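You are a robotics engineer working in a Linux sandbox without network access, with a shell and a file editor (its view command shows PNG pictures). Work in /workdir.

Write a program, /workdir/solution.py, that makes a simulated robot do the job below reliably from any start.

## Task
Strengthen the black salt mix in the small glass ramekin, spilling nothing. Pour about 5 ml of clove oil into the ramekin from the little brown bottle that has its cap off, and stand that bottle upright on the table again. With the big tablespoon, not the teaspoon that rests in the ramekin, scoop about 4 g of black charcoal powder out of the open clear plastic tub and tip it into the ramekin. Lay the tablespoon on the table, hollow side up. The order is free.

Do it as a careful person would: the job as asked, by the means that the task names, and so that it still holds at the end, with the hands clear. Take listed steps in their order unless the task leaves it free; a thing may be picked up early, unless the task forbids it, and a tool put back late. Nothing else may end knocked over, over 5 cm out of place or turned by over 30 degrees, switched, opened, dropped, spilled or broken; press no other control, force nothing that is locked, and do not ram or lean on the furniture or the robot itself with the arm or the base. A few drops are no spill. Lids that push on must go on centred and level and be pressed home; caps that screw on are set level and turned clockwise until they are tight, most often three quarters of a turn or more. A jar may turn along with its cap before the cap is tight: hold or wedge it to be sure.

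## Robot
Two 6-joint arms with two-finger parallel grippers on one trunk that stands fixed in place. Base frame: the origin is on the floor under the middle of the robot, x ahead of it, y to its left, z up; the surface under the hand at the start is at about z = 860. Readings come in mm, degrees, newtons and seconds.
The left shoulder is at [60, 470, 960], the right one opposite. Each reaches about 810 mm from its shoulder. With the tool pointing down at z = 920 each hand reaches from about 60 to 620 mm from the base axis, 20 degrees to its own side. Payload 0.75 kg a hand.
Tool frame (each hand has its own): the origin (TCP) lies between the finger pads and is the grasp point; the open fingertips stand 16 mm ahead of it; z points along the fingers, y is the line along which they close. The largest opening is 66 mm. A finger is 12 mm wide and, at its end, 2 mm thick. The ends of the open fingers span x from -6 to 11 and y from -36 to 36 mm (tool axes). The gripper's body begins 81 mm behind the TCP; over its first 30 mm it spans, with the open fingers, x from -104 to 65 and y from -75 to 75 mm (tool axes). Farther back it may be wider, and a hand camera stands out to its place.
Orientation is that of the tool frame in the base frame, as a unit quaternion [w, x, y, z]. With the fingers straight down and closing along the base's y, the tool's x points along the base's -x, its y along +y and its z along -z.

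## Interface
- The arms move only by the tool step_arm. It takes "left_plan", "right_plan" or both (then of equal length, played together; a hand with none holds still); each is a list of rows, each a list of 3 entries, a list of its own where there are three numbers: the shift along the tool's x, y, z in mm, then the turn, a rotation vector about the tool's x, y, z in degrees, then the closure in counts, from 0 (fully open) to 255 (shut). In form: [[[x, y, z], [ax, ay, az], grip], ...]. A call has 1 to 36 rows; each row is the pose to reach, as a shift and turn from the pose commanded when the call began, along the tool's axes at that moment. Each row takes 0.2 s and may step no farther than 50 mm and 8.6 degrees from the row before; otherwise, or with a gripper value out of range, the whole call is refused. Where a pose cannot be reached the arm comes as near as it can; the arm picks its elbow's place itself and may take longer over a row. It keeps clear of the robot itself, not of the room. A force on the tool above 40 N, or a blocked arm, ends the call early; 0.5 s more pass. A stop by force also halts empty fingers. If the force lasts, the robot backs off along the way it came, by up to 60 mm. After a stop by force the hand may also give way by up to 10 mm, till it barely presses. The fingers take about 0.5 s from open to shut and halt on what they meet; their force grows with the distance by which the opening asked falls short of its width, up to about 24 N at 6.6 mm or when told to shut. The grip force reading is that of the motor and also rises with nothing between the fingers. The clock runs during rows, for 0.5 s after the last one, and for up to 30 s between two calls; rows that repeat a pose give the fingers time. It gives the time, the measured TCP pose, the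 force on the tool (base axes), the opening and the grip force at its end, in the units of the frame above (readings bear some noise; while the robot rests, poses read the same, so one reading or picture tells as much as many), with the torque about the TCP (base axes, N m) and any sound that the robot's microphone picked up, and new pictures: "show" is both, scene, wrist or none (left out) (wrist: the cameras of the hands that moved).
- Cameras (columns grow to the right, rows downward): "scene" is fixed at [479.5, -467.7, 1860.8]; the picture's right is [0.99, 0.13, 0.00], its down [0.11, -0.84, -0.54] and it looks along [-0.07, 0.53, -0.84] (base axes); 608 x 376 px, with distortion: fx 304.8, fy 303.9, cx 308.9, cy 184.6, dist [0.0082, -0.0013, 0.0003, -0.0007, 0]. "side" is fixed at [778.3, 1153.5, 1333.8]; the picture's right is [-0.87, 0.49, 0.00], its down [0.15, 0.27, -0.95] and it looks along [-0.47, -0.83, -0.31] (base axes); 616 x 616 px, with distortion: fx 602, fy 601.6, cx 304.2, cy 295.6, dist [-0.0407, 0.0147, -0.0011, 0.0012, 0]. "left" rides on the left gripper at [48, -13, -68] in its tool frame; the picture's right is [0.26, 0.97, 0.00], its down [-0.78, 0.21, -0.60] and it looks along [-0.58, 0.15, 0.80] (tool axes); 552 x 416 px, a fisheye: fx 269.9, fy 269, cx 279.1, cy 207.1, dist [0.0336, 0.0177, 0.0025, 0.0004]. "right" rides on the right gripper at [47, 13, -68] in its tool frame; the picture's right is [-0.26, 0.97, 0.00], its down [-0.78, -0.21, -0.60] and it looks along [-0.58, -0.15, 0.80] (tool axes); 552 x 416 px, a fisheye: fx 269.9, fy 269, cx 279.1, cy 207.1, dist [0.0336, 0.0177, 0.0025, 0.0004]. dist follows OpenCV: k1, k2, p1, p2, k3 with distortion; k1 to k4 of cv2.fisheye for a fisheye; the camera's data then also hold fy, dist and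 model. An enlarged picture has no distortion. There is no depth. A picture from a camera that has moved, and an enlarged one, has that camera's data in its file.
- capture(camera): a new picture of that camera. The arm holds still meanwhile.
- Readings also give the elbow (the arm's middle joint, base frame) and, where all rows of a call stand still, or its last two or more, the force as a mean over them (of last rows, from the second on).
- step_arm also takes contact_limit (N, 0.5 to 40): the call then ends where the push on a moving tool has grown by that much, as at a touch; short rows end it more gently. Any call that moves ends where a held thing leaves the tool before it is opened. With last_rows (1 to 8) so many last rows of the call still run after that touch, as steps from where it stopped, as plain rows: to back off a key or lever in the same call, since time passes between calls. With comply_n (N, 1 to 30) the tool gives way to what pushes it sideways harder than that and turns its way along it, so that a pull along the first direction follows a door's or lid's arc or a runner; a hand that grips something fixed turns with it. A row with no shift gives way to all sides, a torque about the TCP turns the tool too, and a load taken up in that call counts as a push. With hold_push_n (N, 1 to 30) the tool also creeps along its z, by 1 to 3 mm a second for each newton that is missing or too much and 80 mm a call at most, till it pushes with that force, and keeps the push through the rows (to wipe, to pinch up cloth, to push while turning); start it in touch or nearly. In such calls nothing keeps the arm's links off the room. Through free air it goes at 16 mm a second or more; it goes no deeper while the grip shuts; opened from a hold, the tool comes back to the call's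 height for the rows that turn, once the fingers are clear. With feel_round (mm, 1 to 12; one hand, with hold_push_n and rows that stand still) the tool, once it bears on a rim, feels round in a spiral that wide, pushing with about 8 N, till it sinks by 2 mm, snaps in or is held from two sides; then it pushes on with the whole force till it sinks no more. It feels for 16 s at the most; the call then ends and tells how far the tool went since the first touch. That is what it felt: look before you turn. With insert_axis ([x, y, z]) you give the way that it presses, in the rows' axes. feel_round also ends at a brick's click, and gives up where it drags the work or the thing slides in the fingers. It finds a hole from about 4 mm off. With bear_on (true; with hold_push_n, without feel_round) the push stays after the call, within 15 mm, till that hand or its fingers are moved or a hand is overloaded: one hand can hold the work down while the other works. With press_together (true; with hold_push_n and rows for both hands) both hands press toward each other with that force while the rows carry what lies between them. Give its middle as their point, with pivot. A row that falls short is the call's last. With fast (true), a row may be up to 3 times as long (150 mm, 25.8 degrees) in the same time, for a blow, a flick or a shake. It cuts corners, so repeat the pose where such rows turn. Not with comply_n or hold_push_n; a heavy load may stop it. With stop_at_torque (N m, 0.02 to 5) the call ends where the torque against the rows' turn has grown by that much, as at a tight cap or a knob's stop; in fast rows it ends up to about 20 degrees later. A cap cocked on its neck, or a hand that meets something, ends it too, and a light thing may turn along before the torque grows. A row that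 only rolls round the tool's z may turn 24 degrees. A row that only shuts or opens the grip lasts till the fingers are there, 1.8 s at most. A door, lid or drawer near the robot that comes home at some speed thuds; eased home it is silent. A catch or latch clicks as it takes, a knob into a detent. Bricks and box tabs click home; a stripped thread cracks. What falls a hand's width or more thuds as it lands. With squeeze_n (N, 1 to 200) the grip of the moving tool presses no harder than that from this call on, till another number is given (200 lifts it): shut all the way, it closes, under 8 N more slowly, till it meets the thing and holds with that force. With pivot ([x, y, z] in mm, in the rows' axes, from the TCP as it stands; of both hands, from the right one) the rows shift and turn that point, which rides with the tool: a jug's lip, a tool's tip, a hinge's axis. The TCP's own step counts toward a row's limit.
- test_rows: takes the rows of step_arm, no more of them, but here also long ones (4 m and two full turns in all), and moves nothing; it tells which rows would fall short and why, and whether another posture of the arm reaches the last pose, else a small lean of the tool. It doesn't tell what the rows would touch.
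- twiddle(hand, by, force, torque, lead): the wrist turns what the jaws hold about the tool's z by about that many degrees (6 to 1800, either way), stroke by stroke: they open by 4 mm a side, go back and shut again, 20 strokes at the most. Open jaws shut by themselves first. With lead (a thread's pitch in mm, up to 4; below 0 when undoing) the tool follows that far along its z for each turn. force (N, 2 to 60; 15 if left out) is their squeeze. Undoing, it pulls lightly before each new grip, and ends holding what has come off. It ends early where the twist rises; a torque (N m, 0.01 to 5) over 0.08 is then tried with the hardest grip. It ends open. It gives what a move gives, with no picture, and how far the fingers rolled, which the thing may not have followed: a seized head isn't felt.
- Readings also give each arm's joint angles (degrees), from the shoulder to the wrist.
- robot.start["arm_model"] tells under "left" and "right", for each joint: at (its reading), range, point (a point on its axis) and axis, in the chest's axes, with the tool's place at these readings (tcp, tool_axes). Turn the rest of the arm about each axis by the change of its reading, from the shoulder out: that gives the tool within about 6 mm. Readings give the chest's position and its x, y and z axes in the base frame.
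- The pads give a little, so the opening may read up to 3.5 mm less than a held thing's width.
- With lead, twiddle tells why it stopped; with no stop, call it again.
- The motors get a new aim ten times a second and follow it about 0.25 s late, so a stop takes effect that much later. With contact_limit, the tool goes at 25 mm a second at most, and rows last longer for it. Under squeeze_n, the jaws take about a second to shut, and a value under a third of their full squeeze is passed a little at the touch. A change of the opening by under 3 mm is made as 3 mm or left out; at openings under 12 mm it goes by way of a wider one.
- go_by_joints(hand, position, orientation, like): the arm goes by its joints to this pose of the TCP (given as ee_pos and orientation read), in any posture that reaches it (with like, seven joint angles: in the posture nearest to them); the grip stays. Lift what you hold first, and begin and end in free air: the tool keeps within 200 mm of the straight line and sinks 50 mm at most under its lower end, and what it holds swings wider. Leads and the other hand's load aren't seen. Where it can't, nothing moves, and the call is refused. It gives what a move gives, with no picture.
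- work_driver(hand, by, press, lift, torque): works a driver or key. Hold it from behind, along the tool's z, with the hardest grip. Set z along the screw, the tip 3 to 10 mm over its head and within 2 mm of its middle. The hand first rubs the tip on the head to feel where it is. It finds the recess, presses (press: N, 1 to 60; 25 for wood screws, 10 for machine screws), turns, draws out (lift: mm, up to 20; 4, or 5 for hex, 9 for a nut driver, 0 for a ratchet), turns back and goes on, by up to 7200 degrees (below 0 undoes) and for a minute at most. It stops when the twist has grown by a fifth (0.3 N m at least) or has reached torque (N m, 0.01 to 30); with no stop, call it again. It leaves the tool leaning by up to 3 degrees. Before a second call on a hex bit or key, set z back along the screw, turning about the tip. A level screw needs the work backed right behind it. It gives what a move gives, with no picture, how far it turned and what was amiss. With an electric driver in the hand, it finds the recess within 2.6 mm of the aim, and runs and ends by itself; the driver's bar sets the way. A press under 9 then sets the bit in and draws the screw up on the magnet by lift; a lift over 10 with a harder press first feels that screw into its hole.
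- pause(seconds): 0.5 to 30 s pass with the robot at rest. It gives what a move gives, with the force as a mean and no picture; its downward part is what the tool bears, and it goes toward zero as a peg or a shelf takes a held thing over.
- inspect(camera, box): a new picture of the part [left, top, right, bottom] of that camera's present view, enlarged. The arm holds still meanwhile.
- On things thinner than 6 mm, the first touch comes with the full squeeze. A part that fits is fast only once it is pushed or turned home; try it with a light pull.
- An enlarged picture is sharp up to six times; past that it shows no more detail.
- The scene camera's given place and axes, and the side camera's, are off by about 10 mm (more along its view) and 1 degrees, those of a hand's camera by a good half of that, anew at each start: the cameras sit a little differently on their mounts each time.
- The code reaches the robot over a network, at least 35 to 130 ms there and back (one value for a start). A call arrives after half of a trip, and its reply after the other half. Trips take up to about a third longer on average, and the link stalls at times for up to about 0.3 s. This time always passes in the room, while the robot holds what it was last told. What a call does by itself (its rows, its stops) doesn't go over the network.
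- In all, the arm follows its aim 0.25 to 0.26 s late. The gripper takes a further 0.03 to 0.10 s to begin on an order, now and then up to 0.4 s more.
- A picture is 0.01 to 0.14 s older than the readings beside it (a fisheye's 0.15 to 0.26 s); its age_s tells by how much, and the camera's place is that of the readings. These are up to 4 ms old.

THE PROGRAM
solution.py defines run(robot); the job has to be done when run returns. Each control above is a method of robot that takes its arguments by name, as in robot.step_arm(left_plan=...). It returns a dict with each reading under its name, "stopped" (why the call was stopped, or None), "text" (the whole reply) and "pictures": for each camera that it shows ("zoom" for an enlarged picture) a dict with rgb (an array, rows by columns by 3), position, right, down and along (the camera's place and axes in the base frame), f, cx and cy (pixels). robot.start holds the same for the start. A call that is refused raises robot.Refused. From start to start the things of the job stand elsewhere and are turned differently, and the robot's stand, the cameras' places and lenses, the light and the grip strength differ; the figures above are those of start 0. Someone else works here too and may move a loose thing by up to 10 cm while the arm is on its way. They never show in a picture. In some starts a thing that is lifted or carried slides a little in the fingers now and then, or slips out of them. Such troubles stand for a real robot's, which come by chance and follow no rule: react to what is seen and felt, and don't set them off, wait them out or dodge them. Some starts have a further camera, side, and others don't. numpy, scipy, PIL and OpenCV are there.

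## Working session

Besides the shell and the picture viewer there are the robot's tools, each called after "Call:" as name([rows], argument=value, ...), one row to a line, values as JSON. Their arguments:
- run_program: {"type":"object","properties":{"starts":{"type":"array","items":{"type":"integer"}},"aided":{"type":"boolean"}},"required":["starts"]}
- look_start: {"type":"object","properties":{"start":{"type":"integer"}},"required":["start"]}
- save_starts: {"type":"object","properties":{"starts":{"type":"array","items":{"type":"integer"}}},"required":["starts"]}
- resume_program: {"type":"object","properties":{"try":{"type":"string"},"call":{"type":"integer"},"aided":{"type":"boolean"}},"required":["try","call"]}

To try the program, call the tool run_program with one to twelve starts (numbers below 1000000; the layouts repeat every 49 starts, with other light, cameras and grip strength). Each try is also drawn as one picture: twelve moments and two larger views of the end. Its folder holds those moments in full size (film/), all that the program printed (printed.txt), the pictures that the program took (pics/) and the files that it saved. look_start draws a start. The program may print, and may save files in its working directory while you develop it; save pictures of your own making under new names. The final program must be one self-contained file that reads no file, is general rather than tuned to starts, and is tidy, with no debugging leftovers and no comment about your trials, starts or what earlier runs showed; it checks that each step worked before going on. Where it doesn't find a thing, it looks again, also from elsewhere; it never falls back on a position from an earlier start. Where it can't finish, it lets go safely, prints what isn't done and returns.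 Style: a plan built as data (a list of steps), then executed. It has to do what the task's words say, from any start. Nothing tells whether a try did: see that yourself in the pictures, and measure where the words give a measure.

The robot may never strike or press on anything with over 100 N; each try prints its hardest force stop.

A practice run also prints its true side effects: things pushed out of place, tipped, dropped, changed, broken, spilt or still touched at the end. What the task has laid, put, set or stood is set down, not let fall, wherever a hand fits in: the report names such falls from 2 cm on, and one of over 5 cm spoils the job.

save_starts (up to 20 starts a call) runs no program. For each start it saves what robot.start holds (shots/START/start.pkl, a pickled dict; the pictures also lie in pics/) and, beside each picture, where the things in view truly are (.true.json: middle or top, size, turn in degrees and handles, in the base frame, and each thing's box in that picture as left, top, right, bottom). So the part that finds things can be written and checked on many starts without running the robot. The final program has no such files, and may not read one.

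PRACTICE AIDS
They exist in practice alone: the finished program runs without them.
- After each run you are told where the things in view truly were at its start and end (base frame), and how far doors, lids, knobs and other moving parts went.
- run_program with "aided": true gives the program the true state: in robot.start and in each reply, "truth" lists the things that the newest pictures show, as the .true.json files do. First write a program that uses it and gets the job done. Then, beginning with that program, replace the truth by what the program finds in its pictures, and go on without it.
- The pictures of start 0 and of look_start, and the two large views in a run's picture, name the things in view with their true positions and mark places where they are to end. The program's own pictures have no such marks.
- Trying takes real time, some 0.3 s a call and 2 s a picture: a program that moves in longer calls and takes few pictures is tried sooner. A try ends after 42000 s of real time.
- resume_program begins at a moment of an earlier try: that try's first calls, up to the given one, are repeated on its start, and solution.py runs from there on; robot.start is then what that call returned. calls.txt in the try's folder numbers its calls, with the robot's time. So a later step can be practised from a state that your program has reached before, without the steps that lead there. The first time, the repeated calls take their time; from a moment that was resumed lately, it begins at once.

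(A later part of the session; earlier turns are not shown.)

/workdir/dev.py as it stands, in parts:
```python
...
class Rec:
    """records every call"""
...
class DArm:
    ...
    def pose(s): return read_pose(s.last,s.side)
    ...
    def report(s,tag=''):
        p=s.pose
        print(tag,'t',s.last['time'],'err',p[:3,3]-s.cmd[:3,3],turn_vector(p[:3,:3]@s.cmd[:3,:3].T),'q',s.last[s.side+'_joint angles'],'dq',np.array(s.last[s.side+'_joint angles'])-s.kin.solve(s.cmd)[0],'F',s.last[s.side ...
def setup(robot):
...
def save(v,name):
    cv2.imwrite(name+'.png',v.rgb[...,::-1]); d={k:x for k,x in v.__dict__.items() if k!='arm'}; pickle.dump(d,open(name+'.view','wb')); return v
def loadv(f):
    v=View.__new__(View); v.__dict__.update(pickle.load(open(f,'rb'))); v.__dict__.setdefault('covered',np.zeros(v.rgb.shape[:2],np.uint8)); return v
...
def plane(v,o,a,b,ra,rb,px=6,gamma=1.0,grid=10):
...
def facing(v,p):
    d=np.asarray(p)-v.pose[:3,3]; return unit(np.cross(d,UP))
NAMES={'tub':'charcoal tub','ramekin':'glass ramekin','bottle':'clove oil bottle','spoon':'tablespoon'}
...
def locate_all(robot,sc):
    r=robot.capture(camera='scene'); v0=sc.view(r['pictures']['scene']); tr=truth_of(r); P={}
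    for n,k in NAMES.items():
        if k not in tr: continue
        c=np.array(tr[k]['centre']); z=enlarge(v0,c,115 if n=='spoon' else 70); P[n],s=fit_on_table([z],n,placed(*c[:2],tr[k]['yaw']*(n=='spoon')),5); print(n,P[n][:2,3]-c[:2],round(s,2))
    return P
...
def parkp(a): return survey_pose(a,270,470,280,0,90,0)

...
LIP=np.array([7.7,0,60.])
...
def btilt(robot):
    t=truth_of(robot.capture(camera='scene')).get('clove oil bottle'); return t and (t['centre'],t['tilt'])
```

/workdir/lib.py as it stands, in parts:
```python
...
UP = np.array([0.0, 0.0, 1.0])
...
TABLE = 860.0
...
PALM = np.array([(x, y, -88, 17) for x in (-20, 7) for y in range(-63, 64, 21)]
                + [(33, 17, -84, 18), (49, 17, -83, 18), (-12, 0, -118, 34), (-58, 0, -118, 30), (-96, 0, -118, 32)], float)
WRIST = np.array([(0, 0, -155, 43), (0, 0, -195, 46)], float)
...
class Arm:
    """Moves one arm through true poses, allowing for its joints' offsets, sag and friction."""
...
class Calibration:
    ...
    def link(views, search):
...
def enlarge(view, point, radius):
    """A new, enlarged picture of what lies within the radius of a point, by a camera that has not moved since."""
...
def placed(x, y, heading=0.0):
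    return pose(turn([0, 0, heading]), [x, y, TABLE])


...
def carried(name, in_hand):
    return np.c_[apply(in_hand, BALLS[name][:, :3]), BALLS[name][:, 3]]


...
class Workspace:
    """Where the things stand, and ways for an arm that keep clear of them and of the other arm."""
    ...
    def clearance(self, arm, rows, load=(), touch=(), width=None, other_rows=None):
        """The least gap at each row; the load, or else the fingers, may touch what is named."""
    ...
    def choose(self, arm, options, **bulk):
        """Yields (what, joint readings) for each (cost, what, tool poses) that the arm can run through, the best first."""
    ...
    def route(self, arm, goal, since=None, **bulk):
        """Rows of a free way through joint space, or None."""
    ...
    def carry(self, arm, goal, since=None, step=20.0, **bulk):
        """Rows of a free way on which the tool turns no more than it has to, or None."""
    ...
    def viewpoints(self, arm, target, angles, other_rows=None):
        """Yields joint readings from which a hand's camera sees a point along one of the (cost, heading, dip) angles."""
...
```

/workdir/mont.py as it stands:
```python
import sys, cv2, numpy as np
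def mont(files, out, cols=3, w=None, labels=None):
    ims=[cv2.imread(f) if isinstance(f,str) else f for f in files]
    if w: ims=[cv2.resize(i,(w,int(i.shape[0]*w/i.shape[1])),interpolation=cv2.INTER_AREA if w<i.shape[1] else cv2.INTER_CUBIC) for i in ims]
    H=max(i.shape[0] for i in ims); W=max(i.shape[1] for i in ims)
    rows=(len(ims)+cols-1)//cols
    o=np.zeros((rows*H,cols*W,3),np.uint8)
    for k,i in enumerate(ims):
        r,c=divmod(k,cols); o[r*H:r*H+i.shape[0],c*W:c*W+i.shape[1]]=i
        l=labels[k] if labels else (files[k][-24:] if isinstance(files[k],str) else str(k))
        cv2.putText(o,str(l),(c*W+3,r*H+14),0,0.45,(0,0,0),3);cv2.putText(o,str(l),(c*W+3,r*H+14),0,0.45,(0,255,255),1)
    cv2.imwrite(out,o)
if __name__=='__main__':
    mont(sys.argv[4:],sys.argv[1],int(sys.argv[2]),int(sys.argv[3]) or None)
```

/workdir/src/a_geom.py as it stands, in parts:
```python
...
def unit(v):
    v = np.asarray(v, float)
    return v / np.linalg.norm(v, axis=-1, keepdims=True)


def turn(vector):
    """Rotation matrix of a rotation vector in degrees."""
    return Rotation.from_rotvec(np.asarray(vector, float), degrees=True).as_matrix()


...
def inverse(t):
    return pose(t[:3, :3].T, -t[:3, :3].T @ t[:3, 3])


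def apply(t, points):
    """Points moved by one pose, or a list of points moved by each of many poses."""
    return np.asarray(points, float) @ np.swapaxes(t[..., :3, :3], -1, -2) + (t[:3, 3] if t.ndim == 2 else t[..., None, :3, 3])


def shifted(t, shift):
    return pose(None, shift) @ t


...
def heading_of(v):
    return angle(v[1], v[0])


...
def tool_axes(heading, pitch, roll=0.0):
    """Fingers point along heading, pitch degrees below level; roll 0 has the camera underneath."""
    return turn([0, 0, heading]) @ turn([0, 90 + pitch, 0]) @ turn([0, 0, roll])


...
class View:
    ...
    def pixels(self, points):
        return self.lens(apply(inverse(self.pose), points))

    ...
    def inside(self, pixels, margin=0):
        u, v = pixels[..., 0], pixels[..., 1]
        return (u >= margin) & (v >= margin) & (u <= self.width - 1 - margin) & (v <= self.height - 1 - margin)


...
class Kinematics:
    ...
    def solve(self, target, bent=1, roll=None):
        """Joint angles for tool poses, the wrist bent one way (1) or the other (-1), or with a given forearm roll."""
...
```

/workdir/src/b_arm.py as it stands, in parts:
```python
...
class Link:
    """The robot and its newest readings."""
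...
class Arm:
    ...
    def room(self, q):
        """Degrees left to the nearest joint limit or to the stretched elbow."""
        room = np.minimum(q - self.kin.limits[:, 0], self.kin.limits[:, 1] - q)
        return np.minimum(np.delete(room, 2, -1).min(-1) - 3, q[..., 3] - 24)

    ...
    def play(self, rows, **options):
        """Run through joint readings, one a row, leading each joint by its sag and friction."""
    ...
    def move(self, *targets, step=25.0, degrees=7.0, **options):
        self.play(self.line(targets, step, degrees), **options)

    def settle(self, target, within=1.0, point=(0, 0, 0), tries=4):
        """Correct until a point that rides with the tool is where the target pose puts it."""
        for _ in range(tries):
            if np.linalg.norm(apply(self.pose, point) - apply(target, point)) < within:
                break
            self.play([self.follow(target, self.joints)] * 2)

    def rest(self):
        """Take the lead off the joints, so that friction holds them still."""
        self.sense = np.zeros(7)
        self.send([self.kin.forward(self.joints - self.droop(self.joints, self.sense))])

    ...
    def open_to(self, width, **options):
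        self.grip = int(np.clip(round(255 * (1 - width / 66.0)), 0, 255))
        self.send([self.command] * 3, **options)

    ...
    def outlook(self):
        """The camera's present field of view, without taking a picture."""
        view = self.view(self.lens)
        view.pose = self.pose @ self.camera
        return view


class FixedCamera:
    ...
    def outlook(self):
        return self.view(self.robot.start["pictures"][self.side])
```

View /workdir/v/a.jpg

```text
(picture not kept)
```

```bash
cd /workdir; cat > t3.py <<'EOF'
from dev import *
from mont import mont
ims=[]
for k in (0,1):
  for n in ('t00','t60','t76','t84','t92','t96c'):
    v=loadv(f'runs/016_start8/{n}_{k}.view'); c=apply(v.S,[0,0,28]); a=facing(v,c); b=unit(np.cross(a,c-v.pose[:3,3]))
    ims.append(plane(v,c,a,b,(-38,38),(-34,34),5,0.5,1000))
mont(ims,'v/a.jpg',4)
EOF
python t3.py
```

```text
(no output)
```

View /workdir/v/a.jpg

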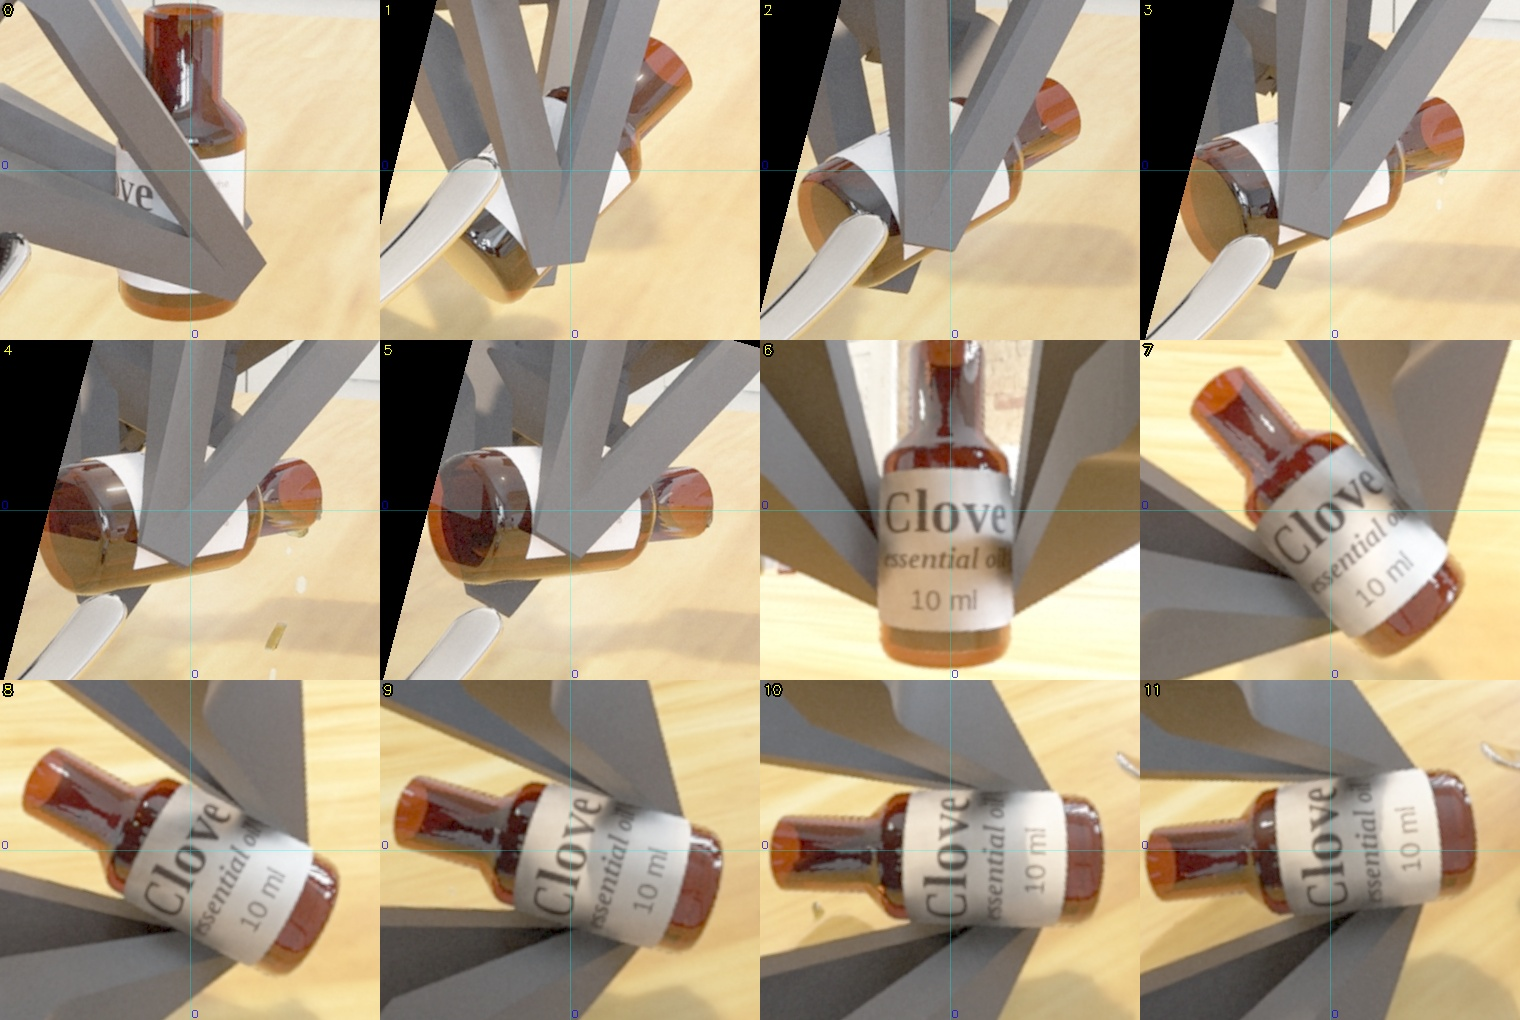

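```bash
cd /workdir && ls runs/007_start14/*.view | head -30; cat > t3.py <<'EOF'
from dev import *
from mont import mont
ims=[]
for run,k in ((16,0),(16,1),(15,0),(15,1)):
  for n in ('t00','tend'):
    v=loadv(f'runs/0{run}_start8/{n}_{k}.view'); c=apply(v.S,[0,0,28]); a=facing(v,c); b=unit(np.cross(a,c-v.pose[:3,3]))
    ims.append(plane(v,c,a,b,(-22,22),(-36,38),6,0.55,1000))
for f in sorted(glob.glob('runs/007_start14/*.view')):
    v=loadv(f); c=np.array([455,245,888.]); d=np.linalg.norm(c-v.pose[:3,3])
    if v.inside(v.pixels(c),30) and v.focal[0]/d>2.5:
        a=facing(v,c); b=unit(np.cross(a,c-v.pose[:3,3])); print(f,heading_of(v.pose[:3,3]-c)); ims.append(plane(v,c,a,b,(-22,22),(-36,38),6,0.55,1000))
mont(ims,'v/a.jpg',6)
EOF
python t3.py
```

```text
runs/007_start14/Bside2.view
runs/007_start14/Bside2z.view
runs/007_start14/Bside3.view
runs/007_start14/Bside3z.view
runs/007_start14/Btop.view
runs/007_start14/Btopz.view
runs/007_start14/Kside.view
runs/007_start14/Ksidez.view
runs/007_start14/Sside-1.view
runs/007_start14/Sside-1z.view
runs/007_start14/Sside0.view
runs/007_start14/Sside0z.view
runs/007_start14/Sside1.view
runs/007_start14/Sside1z.view
runs/007_start14/Stop-1.view
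runs/007_start14/Stop1.view
runs/007_start14/Tside.view
runs/007_start14/Tsidez.view
runs/007_start14/Ttop.view
runs/007_start14/Ttopz.view
runs/007_start14/grip0.view
runs/007_start14/grip20.view
runs/007_start14/grip40.view
runs/007_start14/sc_B.view
runs/007_start14/sc_K.view
runs/007_start14/sc_S.view
runs/007_start14/sc_T.view
runs/007_start14/Bside2z.view 96.16459185658306
runs/007_start14/Bside3z.view -163.54563687670344
runs/007_start14/Btopz.view 176.50791169478296
runs/007_start14/sc_B.view -24.332339755634628
```

View /workdir/v/a.jpg

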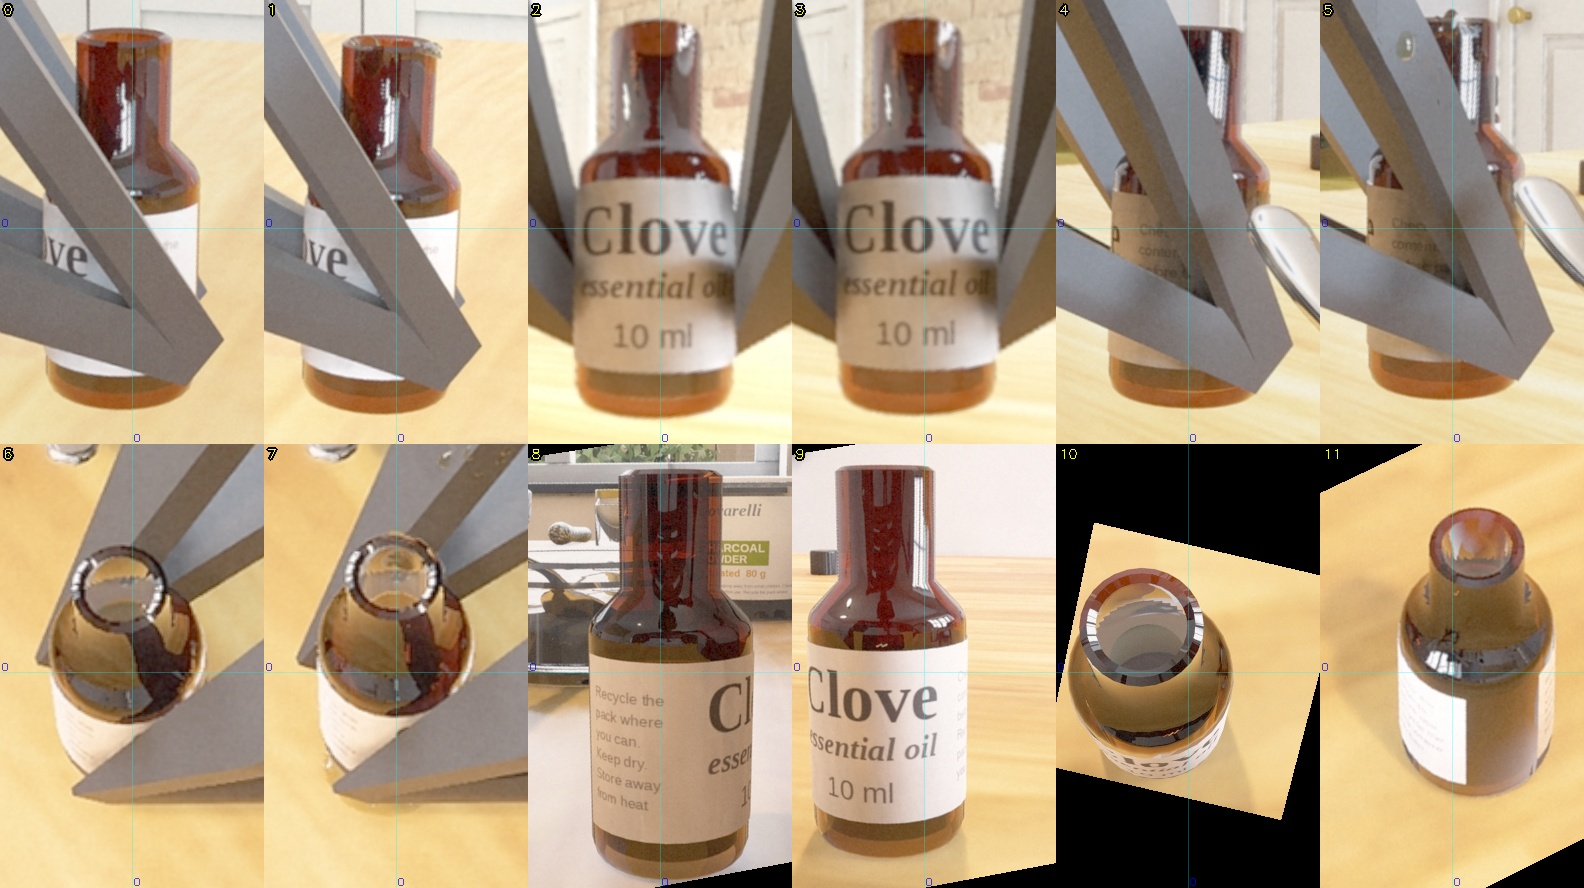

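```bash
cd /workdir; cat > solution.py <<'EOF'
import sys; sys.path.insert(0,'/workdir')
from dev import *
import time
def run(robot):
    robot=Rec(robot); sys.stdout=open('out.txt','w',1)
    R,L,sc=setup(robot); P=locate_all(robot,sc); W=Workspace([R,L]); W.places=dict(P); W.places['teaspoon']=placed(*P['ramekin'][:2,3],74)
    B=P['bottle']; opts=[]
    for h in range(-120,60,10):
        for g in (40,):
            t=pose(tool_axes(h,g),B[:3,3]+20*UP); opts.append((0,(h,t),[t@pose(None,[0,0,-d]) for d in(70,35,0)]))
    L.open_to(60); (h,t),rows=next(W.choose(L,opts,touch=('bottle','table'))); print(h,rows[-1])
    L.play(W.route(L,rows[0])); L.move(t,step=8); L.settle(t); L.rest(); L.open_to(0); L.open_to(0); print(L.pose[:3,3]-t[:3,3])
    H=inverse(L.pose)@placed(*B[:2,3],h); del W.places['bottle']; load=carried('bottle',H)
    L.move(shifted(L.pose,[0,0,20]),step=5)
    spot=np.array([470,350,TABLE])
    def at(h,sp,t):
        Rm=turn([0,0,h])@turn([0,t,0]); return pose(Rm,spot+np.interp(t,[0,70],[85,48])*UP-Rm@LIP)@pose(turn([0,0,sp]))@inverse(H)
    opts=[(0,(h,sp),[at(h,sp,t) for t in range(0,131,10)]) for h in range(-100,100,10) for sp in (-55,55)]
    for (h,sp),rows in W.choose(L,opts,load=load):
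        way=W.carry(L,rows[0],load=load)
        if way: break
    print(h,sp,rows[9]); L.play(way); L.rest(); t0=time.time()
    q=next(W.viewpoints(R,spot+10*UP,[(abs(np.cos(np.radians(a-h))),a,d) for a in range(0,160,15) for d in(25,35)],other_rows=rows[[0,3,6,13,11,9]])); print(q,time.time()-t0)
    R.play(W.route(R,q)); R.rest()
    def see(n):
        Bp=L.pose@H; V=[enlarge(R.outlook(),spot+15*UP,50),enlarge(L.outlook(),apply(Bp,[0,0,58]),17)]
        for i,v in enumerate(V): v.S=Bp; save(v,n+'_%d'%i)
        print(n,robot.n,'tilt %.1f'%np.degrees(np.arccos(Bp[2,2])),L.link.reply['time'])
    L.move(at(h,sp,30),at(h,sp,60),degrees=4)
    for t in (72,76,78,80,82,84,86,88,90,92,95,98,103,110,130):
        L.move(at(h,sp,t),degrees=1); L.rest(); robot.pause(seconds=1.5); see('t%03d'%t)
        if t==90: print(btilt(robot))
    robot.pause(seconds=3)
    L.move(at(h,sp,60),at(h,sp,0)); see('tend')
EOF
```

```text
(no output)
```

Call:
run_program(starts=[0,1,2,8,13,26], aided=true)

```text
start 0: the program crashed; ended at 22 s after 16 calls; force stops 0; side effects: oil clove is still touched; picture: runs/017_start0/film.png
truly, at the start (base frame, mm): clove oil bottle middle [541.0, 445.0, 890.0], turned -84.0 degrees; glass ramekin middle [500.0, 171.0, 879.0], turned -90.0 degrees; oak table top [712.0, -236.0, 860.0], turned -89.0 degrees; tablespoon middle [579.0, -240.0, 869.0], turned -91.0 degrees; charcoal tub middle [413.0, 19.0, 902.0], turned 37.0 degrees; teaspoon middle [512.0, 207.0, 897.0], turned -106.0 degrees
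truly, at the end (base frame, mm): clove oil bottle middle [540.0, 444.0, 909.0], turned -84.0 degrees; glass ramekin middle [500.0, 171.0, 879.0], turned -90.0 degrees; oak table top [712.0, -236.0, 860.0], turned -89.0 degrees; tablespoon middle [579.0, -240.0, 869.0], turned -91.0 degrees; charcoal tub middle [413.0, 19.0, 902.0], turned 37.0 degrees; teaspoon middle [512.0, 207.0, 897.0], turned -106.0 degrees; olive oil bottle middle [805.0, 584.0, 998.0], turned 30.0 degrees; cedar oil bottle middle [875.0, 568.0, 890.0], turned -40.0 degrees; cedar oil cap middle [875.0, 568.0, 914.0], turned -40.0 degrees; clove oil cap middle [900.0, 450.0, 869.0], turned -90.0 degrees; olive oil cap middle [805.0, 584.0, 1129.0], turned 30.0 degrees; sage oil bottle middle [905.0, 558.0, 890.0], turned -80.0 degrees; sage oil cap middle [905.0, 558.0, 914.0], turned -80.0 degrees
Traceback (most recent call last):
  File "solution.py", line 22, in run
    print(h,sp,rows[9]); L.play(way); L.rest(); t0=time.time()
            ^^
UnboundLocalError: cannot access local variable 'sp' where it is not associated with a value

start 1: the program crashed; ended at 20 s after 14 calls; force stops 0; side effects: oil clove is still touched; picture: runs/017_start1/film.png
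truly, at the start (base frame, mm): clove oil bottle middle [357.0, 316.0, 890.0], turned -107.0 degrees; glass ramekin middle [284.0, 50.0, 879.0], turned -90.0 degrees; oak table top [662.0, -236.0, 860.0], turned -89.0 degrees; tablespoon middle [390.0, -342.0, 869.0], turned -82.0 degrees; charcoal tub middle [251.0, -63.0, 902.0], turned 100.0 degrees; teaspoon middle [296.0, 86.0, 897.0], turned -106.0 degrees
truly, at the end (base frame, mm): clove oil bottle middle [356.0, 318.0, 909.0], turned -108.0 degrees; glass ramekin middle [284.0, 50.0, 879.0], turned -90.0 degrees; oak table top [662.0, -236.0, 860.0], turned -89.0 degrees; tablespoon middle [390.0, -342.0, 869.0], turned -82.0 degrees; charcoal tub middle [251.0, -63.0, 902.0], turned 100.0 degrees; teaspoon middle [296.0, 86.0, 897.0], turned -106.0 degrees
Traceback (most recent call last):
  File "solution.py", line 22, in run
    print(h,sp,rows[9]); L.play(way); L.rest(); t0=time.time()
            ^^
UnboundLocalError: cannot access local variable 'sp' where it is not associated with a value

start 2: the program crashed; ended at 24 s after 18 calls; force stops 0; side effects: oil clove is still touched; picture: runs/017_start2/film.png
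truly, at the start (base frame, mm): clove oil bottle middle [228.0, 107.0, 890.0], turned -34.0 degrees; glass ramekin middle [283.0, 0.0, 879.0], turned -90.0 degrees; oak table top [662.0, -286.0, 860.0], turned -89.0 degrees; tablespoon middle [309.0, -287.0, 869.0], turned 170.0 degrees; charcoal tub middle [376.0, -127.0, 902.0], turned -124.0 degrees; teaspoon middle [295.0, 36.0, 897.0], turned -106.0 degrees
truly, at the end (base frame, mm): clove oil bottle middle [228.0, 106.0, 910.0], turned -35.0 degrees; glass ramekin middle [283.0, 0.0, 879.0], turned -90.0 degrees; oak table top [662.0, -286.0, 860.0], turned -89.0 degrees; tablespoon middle [309.0, -287.0, 869.0], turned 170.0 degrees; charcoal tub middle [376.0, -127.0, 902.0], turned -124.0 degrees; teaspoon middle [295.0, 36.0, 897.0], turned -106.0 degrees
Traceback (most recent call last):
  File "solution.py", line 22, in run
    print(h,sp,rows[9]); L.play(way); L.rest(); t0=time.time()
            ^^
UnboundLocalError: cannot access local variable 'sp' where it is not associated with a value

start 8: the program crashed; ended at 17 s after 14 calls; force stops 0; side effects: oil clove is still touched; picture: runs/017_start8/film.png
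truly, at the start (base frame, mm): clove oil bottle middle [576.0, 297.0, 890.0], turned -154.0 degrees; glass ramekin middle [500.0, 54.0, 879.0], turned -90.0 degrees; oak table top [712.0, -186.0, 860.0], turned -89.0 degrees; tablespoon middle [521.0, -372.0, 869.0], turned -60.0 degrees; charcoal tub middle [399.0, -159.0, 902.0], turned -87.0 degrees; teaspoon middle [512.0, 90.0, 897.0], turned -106.0 degrees
truly, at the end (base frame, mm): clove oil bottle middle [576.0, 297.0, 907.0], turned -154.0 degrees; glass ramekin middle [500.0, 54.0, 879.0], turned -90.0 degrees; oak table top [712.0, -186.0, 860.0], turned -89.0 degrees; tablespoon middle [521.0, -372.0, 869.0], turned -60.0 degrees; charcoal tub middle [399.0, -159.0, 902.0], turned -87.0 degrees; teaspoon middle [512.0, 90.0, 897.0], turned -106.0 degrees; clove oil cap middle [900.0, 500.0, 869.0], turned -90.0 degrees; olive oil bottle middle [805.0, 634.0, 998.0], turned 30.0 degrees; salt drum middle [796.0, -86.0, 928.0], turned -102.0 degrees
Traceback (most recent call last):
  File "solution.py", line 22, in run
    print(h,sp,rows[9]); L.play(way); L.rest(); t0=time.time()
            ^^
UnboundLocalError: cannot access local variable 'sp' where it is not associated with a value

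start 13: the program crashed; ended at 8 s after 8 calls; force stops 0; side effects: none; picture: runs/017_start13/film.png
truly, at the start (base frame, mm): clove oil bottle middle [614.0, 172.0, 890.0], turned 132.0 degrees; glass ramekin middle [500.0, 129.0, 879.0], turned -90.0 degrees; oak table top [712.0, -286.0, 860.0], turned -89.0 degrees; tablespoon middle [526.0, -162.0, 869.0], turned 141.0 degrees; charcoal tub middle [523.0, 14.0, 902.0], turned 84.0 degrees; teaspoon middle [512.0, 165.0, 897.0], turned -106.0 degrees
truly, at the end (base frame, mm): clove oil bottle middle [614.0, 172.0, 890.0], turned 132.0 degrees; glass ramekin middle [500.0, 129.0, 879.0], turned -90.0 degrees; oak table top [712.0, -286.0, 860.0], turned -89.0 degrees; tablespoon middle [526.0, -162.0, 869.0], turned 141.0 degrees; charcoal tub middle [523.0, 14.0, 902.0], turned 84.0 degrees
Traceback (most recent call last):
  File "solution.py", line 11, in run
    L.open_to(60); (h,t),rows=next(W.choose(L,opts,touch=('bottle','table'))); print(h,rows[-1])
                              ~~~~^^^^^^^^^^^^^^^^^^^^^^^^^^^^^^^^^^^^^^^^^^^
StopIteration

start 26: the program crashed; ended at 22 s after 18 calls; force stops 0; side effects: oil clove is still touched; picture: runs/017_start26/film.png
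truly, at the start (base frame, mm): clove oil bottle middle [503.0, 69.0, 890.0], turned 49.0 degrees; glass ramekin middle [420.0, 0.0, 879.0], turned -90.0 degrees; oak table top [712.0, -286.0, 860.0], turned -89.0 degrees; tablespoon middle [413.0, -432.0, 869.0], turned -60.0 degrees; charcoal tub middle [456.0, -176.0, 902.0], turned -144.0 degrees; teaspoon middle [432.0, 36.0, 897.0], turned -106.0 degrees; olive oil cap middle [805.0, 534.0, 1129.0], turned 30.0 degrees; olive oil bottle middle [805.0, 534.0, 998.0], turned 30.0 degrees
truly, at the end (base frame, mm): clove oil bottle middle [503.0, 69.0, 909.0], turned 49.0 degrees; glass ramekin middle [420.0, 0.0, 879.0], turned -90.0 degrees; oak table top [712.0, -286.0, 860.0], turned -89.0 degrees; tablespoon middle [413.0, -432.0, 869.0], turned -60.0 degrees; charcoal tub middle [456.0, -176.0, 902.0], turned -144.0 degrees; teaspoon middle [432.0, 36.0, 897.0], turned -106.0 degrees; pepper grinder middle [885.0, 4.0, 910.0], turned -102.0 degrees; salt drum middle [796.0, -186.0, 928.0], turned -102.0 degrees; grinder head middle [885.0, 4.0, 976.0], turned to 0.0 degrees (shut 0.0, open 360.0); salt drum lid middle [796.0, -186.0, 996.0], turned -102.0 degrees
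truly, parts that move: grinder head turns from 0 (shut) to 360 (open) degrees: 0 at the start, 0 to 0 on the way, 0 at the end
Traceback (most recent call last):
  File "solution.py", line 22, in run
    print(h,sp,rows[9]); L.play(way); L.rest(); t0=time.time()
            ^^
UnboundLocalError: cannot access local variable 'sp' where it is not associated with a value
```

```bash
cd /workdir && cat > fake.py <<'EOF'
"""offline planning checks: layouts from shots/, no robot"""
from dev import *
class FR:
    def __init__(s,st): s.start=st
def layout(i):
    t={}
    for f in glob.glob(f'/workdir/shots/{i}/pics/*.true.json'):
        for th in json.load(open(f))['things']:
            if 'centre' in th: t[th['name']]=th
            elif 'top' in th: t.setdefault(th['name'],th)
    P={n:placed(*t[k]['centre'][:2],t[k]['yaw']*(n=='spoon')) for n,k in NAMES.items()}; P['teaspoon']=placed(*P['ramekin'][:2,3],74)
    tab=t.get('oak table',{}).get('top') or [712,-236]; x,y=tab[:2]
    return P,np.array([(x+84,y-139,100,200),(x+84,y+100,36,145),(x+93,y+820,36,280)],float),x-420
def fake(i):
    s=pickle.load(open(f'/workdir/shots/{i}/start.pkl','rb')); robot=FR(s); link=Link(robot); link.reply=dict(s); arms=[Arm(link,k) for k in('right','left')]
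    W=Workspace(arms); W.places,W.clutter,_=layout(i)
    for a in arms: put(a,a.solve(parkp(a)))
    return arms[0],arms[1],W
def put(a,q,w=None):
    a.link.reply[a.side+'_joint angles']=list(q)
    if w is not None: a.link.reply[a.side+'_width']=w
EOF
cat > t3.py <<'EOF'
from fake import *
R,L,W=fake(8); put(L,L.joints,24)
for g in (35,40,50):
  H=inverse(pose(tool_axes(0,g),20*UP))
  for sp in (0,30,45,55,70):
    out=[]
    for t in (0,30,60,90,100,110,120,130):
        Rm=turn([0,t,0]); T=pose(Rm,np.interp(t,[0,70],[85,48])*UP-Rm@LIP)@pose(turn([0,0,sp]))@inverse(H)
        b=np.vstack([PALM,PALM*[1,-1,1,1],WRIST]); out.append((apply(T,b[:,:3])[:,2]-b[:,3]).min())
    print(g,sp,np.round(out))
R,L,W=fake(13); B=W.places['bottle']
for g in (35,40,50,60):
  for h in range(-100,20,15):
    t=pose(tool_axes(h,g),B[:3,3]+20*UP); q=L.solve(np.array([t@pose(None,[0,0,-d]) for d in(70,35,0)])); print(g,h,L.room(q).min().round(),q[:,5].min().round(),W.clearance(L,q,touch=('bottle','table'),width=50).min().round(),end=' | ')
  print()
EOF
python t3.py
```

```text
35 0 [ 34.  75. 109.  65.  46.  26.   6. -15.]
35 30 [ 34.  64.  75.  60.  41.  21.   1. -19.]
35 45 [ 34.  55.  53.  37.  32.  15.  -5. -24.]
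35 55 [ 34.  47.  38.  22.  17.   9. -10. -28.]
35 70 [ 34.  35.  17.   0.  -4.  -7. -18. -36.]
40 0 [ 43.  82. 106.  52.  33.  13.  -7. -26.]
40 30 [ 43.  71.  73.  49.  29.   9. -11. -29.]
40 45 [ 43.  62.  54.  33.  25.   5. -14. -33.]
40 55 [ 43.  54.  40.  18.  13.   1. -18. -36.]
40 70 [ 43.  42.  19.  -2.  -7. -11. -24. -41.]
50 0 [ 59.  94.  86.  26.   6. -13. -31. -48.]
50 30 [ 59.  83.  67.  26.   6. -13. -32. -49.]
50 45 [ 59.  74.  50.  23.   6. -14. -32. -49.]
50 55 [ 59.  67.  39.  11.   4. -14. -32. -49.]
50 70 [ 59.  56.  21.  -6. -13. -18. -33. -50.]
35 -100 -1.0 84.0 9.0 | 35 -85 15.0 64.0 -1.0 | 35 -70 23.0 46.0 -22.0 | 35 -55 28.0 29.0 -17.0 | 35 -40 31.0 13.0 -21.0 | 35 -25 32.0 4.0 -25.0 | 35 -10 30.0 20.0 -20.0 | 35 5 26.0 37.0 -29.0 | 
40 -100 -6.0 85.0 16.0 | 40 -85 15.0 64.0 -3.0 | 40 -70 23.0 47.0 -17.0 | 40 -55 28.0 30.0 -9.0 | 40 -40 31.0 15.0 -20.0 | 40 -25 31.0 8.0 -25.0 | 40 -10 30.0 21.0 -20.0 | 40 5 26.0 37.0 -20.0 | 
50 -100 -13.0 90.0 16.0 | 50 -85 14.0 67.0 -3.0 | 50 -70 22.0 51.0 -4.0 | 50 -55 26.0 38.0 -3.0 | 50 -40 29.0 28.0 -17.0 | 50 -25 29.0 25.0 -21.0 | 50 -10 28.0 31.0 -14.0 | 50 5 24.0 43.0 -4.0 | 
60 -100 -13.0 93.0 10.0 | 60 -85 11.0 73.0 6.0 | 60 -70 18.0 60.0 11.0 | 60 -55 23.0 50.0 -1.0 | 60 -40 25.0 44.0 -12.0 | 60 -25 25.0 42.0 -9.0 | 60 -10 24.0 46.0 0.0 | 60 5 21.0 54.0 11.0 | 
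```

```bash
cd /workdir && sed -i 's/np.interp(t,\[0,70\],\[85,48\])/np.interp(t,[0,70,100,130],[85,48,48,108])/; s/for sp in (-55,55)/for sp in (-50,50)/; s/range(-120,60,10)/range(-120,60,3)/' solution.py
```

```text
(no output)
```

Call:
run_program(starts=[0,1,8,26], aided=true)

```text
start 0: the program ran to its end; ended at 116 s after 103 calls; force stops 0; side effects: spilled 9 ml or g; oil clove is still touched; something was spilt; picture: runs/018_start0/film.png
truly, at the start (base frame, mm): clove oil bottle middle [541.0, 445.0, 890.0], turned -84.0 degrees; glass ramekin middle [500.0, 171.0, 879.0], turned -90.0 degrees; oak table top [712.0, -236.0, 860.0], turned -89.0 degrees; tablespoon middle [579.0, -240.0, 869.0], turned -91.0 degrees; charcoal tub middle [413.0, 19.0, 902.0], turned 37.0 degrees; teaspoon middle [512.0, 207.0, 897.0], turned -106.0 degrees
truly, at the end (base frame, mm): clove oil bottle middle [463.0, 336.0, 915.0], turned -125.0 degrees; glass ramekin middle [500.0, 171.0, 879.0], turned -90.0 degrees; oak table top [712.0, -236.0, 860.0], turned -89.0 degrees; tablespoon middle [579.0, -240.0, 869.0], turned -91.0 degrees; charcoal tub middle [413.0, 19.0, 902.0], turned 37.0 degrees; teaspoon middle [512.0, 207.0, 897.0], turned -106.0 degrees; salt drum lid middle [796.0, -136.0, 996.0], turned -102.0 degrees; salt drum middle [796.0, -136.0, 928.0], turned -102.0 degrees; olive oil bottle middle [805.0, 584.0, 998.0], turned 30.0 degrees

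start 1: the program ran to its end; ended at 117 s after 102 calls; force stops 0; side effects: spilled 9 ml or g; oil clove is still touched; something was spilt; picture: runs/018_start1/film.png
truly, at the start (base frame, mm): clove oil bottle middle [357.0, 316.0, 890.0], turned -107.0 degrees; glass ramekin middle [284.0, 50.0, 879.0], turned -90.0 degrees; oak table top [662.0, -236.0, 860.0], turned -89.0 degrees; tablespoon middle [390.0, -342.0, 869.0], turned -82.0 degrees; charcoal tub middle [251.0, -63.0, 902.0], turned 100.0 degrees; teaspoon middle [296.0, 86.0, 897.0], turned -106.0 degrees
truly, at the end (base frame, mm): clove oil bottle middle [475.0, 360.0, 917.0], turned -45.0 degrees; glass ramekin middle [284.0, 50.0, 879.0], turned -90.0 degrees; oak table top [662.0, -236.0, 860.0], turned -89.0 degrees; tablespoon middle [390.0, -342.0, 869.0], turned -82.0 degrees; charcoal tub middle [251.0, -63.0, 902.0], turned 100.0 degrees; grinder head middle [749.0, 54.0, 976.0], turned to 0.0 degrees (shut 0.0, open 360.0); pepper grinder middle [749.0, 54.0, 910.0], turned -102.0 degrees; teaspoon middle [296.0, 86.0, 897.0], turned -106.0 degrees; salt drum lid middle [746.0, -136.0, 996.0], turned -102.0 degrees; salt drum middle [746.0, -136.0, 928.0], turned -102.0 degrees; olive oil bottle middle [756.0, 583.0, 998.0], turned 30.0 degrees; clove oil cap middle [850.0, 450.0, 869.0], turned -90.0 degrees; cedar oil cap middle [825.0, 568.0, 914.0], turned -40.0 degrees; cedar oil bottle middle [825.0, 568.0, 890.0], turned -40.0 degrees; olive oil cap middle [756.0, 583.0, 1129.0], turned 30.0 degrees; sage oil cap middle [855.0, 558.0, 914.0], turned -80.0 degrees
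truly, parts that move: grinder head turns from 0 (shut) to 360 (open) degrees: 0 at the start, 0 to 0 on the way, 0 at the end

start 8: the program ran to its end; ended at 112 s after 103 calls; force stops 0; side effects: spilled 9 ml or g; oil clove is still touched; something was spilt; picture: runs/018_start8/film.png
truly, at the start (base frame, mm): clove oil bottle middle [576.0, 297.0, 890.0], turned -154.0 degrees; glass ramekin middle [500.0, 54.0, 879.0], turned -90.0 degrees; oak table top [712.0, -186.0, 860.0], turned -89.0 degrees; tablespoon middle [521.0, -372.0, 869.0], turned -60.0 degrees; charcoal tub middle [399.0, -159.0, 902.0], turned -87.0 degrees; teaspoon middle [512.0, 90.0, 897.0], turned -106.0 degrees
truly, at the end (base frame, mm): clove oil bottle middle [468.0, 355.0, 915.0], turned -138.0 degrees; glass ramekin middle [500.0, 54.0, 879.0], turned -90.0 degrees; oak table top [712.0, -186.0, 860.0], turned -89.0 degrees; tablespoon middle [521.0, -372.0, 869.0], turned -60.0 degrees; charcoal tub middle [399.0, -159.0, 902.0], turned -87.0 degrees; teaspoon middle [512.0, 90.0, 897.0], turned -106.0 degrees; salt drum lid middle [796.0, -86.0, 996.0], turned -102.0 degrees; salt drum middle [796.0, -86.0, 928.0], turned -102.0 degrees; cauldron handle middle [755.0, -288.0, 993.0], turned to -0.0 degrees (shut 0.0, open 207.0); olive oil bottle middle [805.0, 634.0, 998.0], turned 30.0 degrees; grinder head middle [965.0, 58.0, 976.0], turned to 0.0 degrees (shut 0.0, open 360.0)
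truly, parts that move: cauldron handle turns from 0 (shut) to 207 (open) degrees: -0 at the start, -0 to -0 on the way, -0 at the end; grinder head turns from 0 (shut) to 360 (open) degrees: 0 at the start, 0 to 0 on the way, 0 at the end

start 26: the program ran to its end; ended at 118 s after 103 calls; force stops 0; side effects: spilled 9 ml or g; oil clove is still touched; something was spilt; picture: runs/018_start26/film.png
truly, at the start (base frame, mm): clove oil bottle middle [503.0, 69.0, 890.0], turned 49.0 degrees; glass ramekin middle [420.0, 0.0, 879.0], turned -90.0 degrees; oak table top [712.0, -286.0, 860.0], turned -89.0 degrees; tablespoon middle [413.0, -432.0, 869.0], turned -60.0 degrees; charcoal tub middle [456.0, -176.0, 902.0], turned -144.0 degrees; teaspoon middle [432.0, 36.0, 897.0], turned -106.0 degrees; olive oil cap middle [805.0, 534.0, 1129.0], turned 30.0 degrees; olive oil bottle middle [805.0, 534.0, 998.0], turned 30.0 degrees
truly, at the end (base frame, mm): clove oil bottle middle [465.0, 340.0, 917.0], turned 139.0 degrees; glass ramekin middle [420.0, 0.0, 879.0], turned -90.0 degrees; oak table top [712.0, -286.0, 860.0], turned -89.0 degrees; tablespoon middle [413.0, -432.0, 869.0], turned -60.0 degrees; charcoal tub middle [456.0, -176.0, 902.0], turned -144.0 degrees; teaspoon middle [432.0, 36.0, 897.0], turned -106.0 degrees; grinder head middle [885.0, 4.0, 976.0], turned to 0.0 degrees (shut 0.0, open 360.0); salt drum lid middle [796.0, -186.0, 996.0], turned -102.0 degrees; pepper grinder middle [885.0, 4.0, 910.0], turned -102.0 degrees; salt drum middle [796.0, -186.0, 928.0], turned -102.0 degrees; olive oil bottle middle [805.0, 534.0, 998.0], turned 30.0 degrees; clove oil cap middle [900.0, 400.0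, 869.0], turned -90.0 degrees; cedar oil cap middle [875.0, 518.0, 914.0], turned -40.0 degrees; cedar oil bottle middle [875.0, 518.0, 890.0], turned -40.0 degrees
truly, parts that move: grinder head turns from 0 (shut) to 360 (open) degrees: 0 at the start, 0 to 0 on the way, 0 at the end
```

```bash
cd /workdir && for s in 0 1 8 26; do grep -A1 -E "^t090" runs/018_start$s/out.txt; sed -n 6,7p runs/018_start$s/out.txt; done; cat > t3.py <<'EOF'
from dev import *
from mont import mont
ims=[];lab=[]
for s in (0,1,8,26):
  for n in (78,80,82,84,86,88,90,92,95,98,110,130):
    v=loadv(f'runs/018_start{s}/t{n:03d}_0.view'); c=np.array([470,350,861.])
    im=plane(v,c,np.array([1,0,0]),np.array([0,1,0]),(-44,44),(-44,44),3,1.0,1000).astype(np.float32)
    ims.append(np.clip((im-im.mean((0,1)))*2+128,0,255).astype(np.uint8)); lab.append('%d %.1f'%(s,np.degrees(np.arccos(v.S[2,2]))))
mont(ims,'v/a.jpg',12,150,lab)
ims=[];lab=[]
for s in (0,1,8,26):
  for n in (78,80,82,84,86,88):
    v=loadv(f'runs/018_start{s}/t{n:03d}_1.view'); ims.append(cv2.resize(v.rgb[...,::-1],(300,240),interpolation=cv2.INTER_AREA)); lab.append('%d %.1f'%(s,np.degrees(np.arccos(v.S[2,2]))))
mont(ims,'v/b.jpg',6,300,lab)
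cv2.imwrite('v/a.jpg',np.vstack([cv2.imread('v/a.jpg'),cv2.imread('v/b.jpg')]))
EOF
python t3.py
```

```text
t090 68 tilt 90.3 74.8
([456.0, 317.0, 916.0], 90)
[ 1.12 -0.21  2.47]
70 -50 [ -0.81  13.74   0.   124.3   85.23  54.88 -13.35]
t090 67 tilt 90.1 76.4
([477.0, 381.0, 915.0], 91)
[0.55 0.29 0.09]
-100 50 [ 32.29  15.04  -0.   122.24 -77.78  57.26   9.76]
t090 68 tilt 89.8 72.9
([473.0, 378.0, 915.0], 89)
[-1.94 -1.75 -0.45]
-100 50 [ 32.43  14.64  -0.   123.09 -78.05  56.41  12.6 ]
t090 68 tilt 90.3 77.6
([447.0, 334.0, 916.0], 91)
[-1.3  -0.63  1.99]
20 -50 [ -1.61  31.37   0.    93.68  49.24  91.82 -17.63]
```

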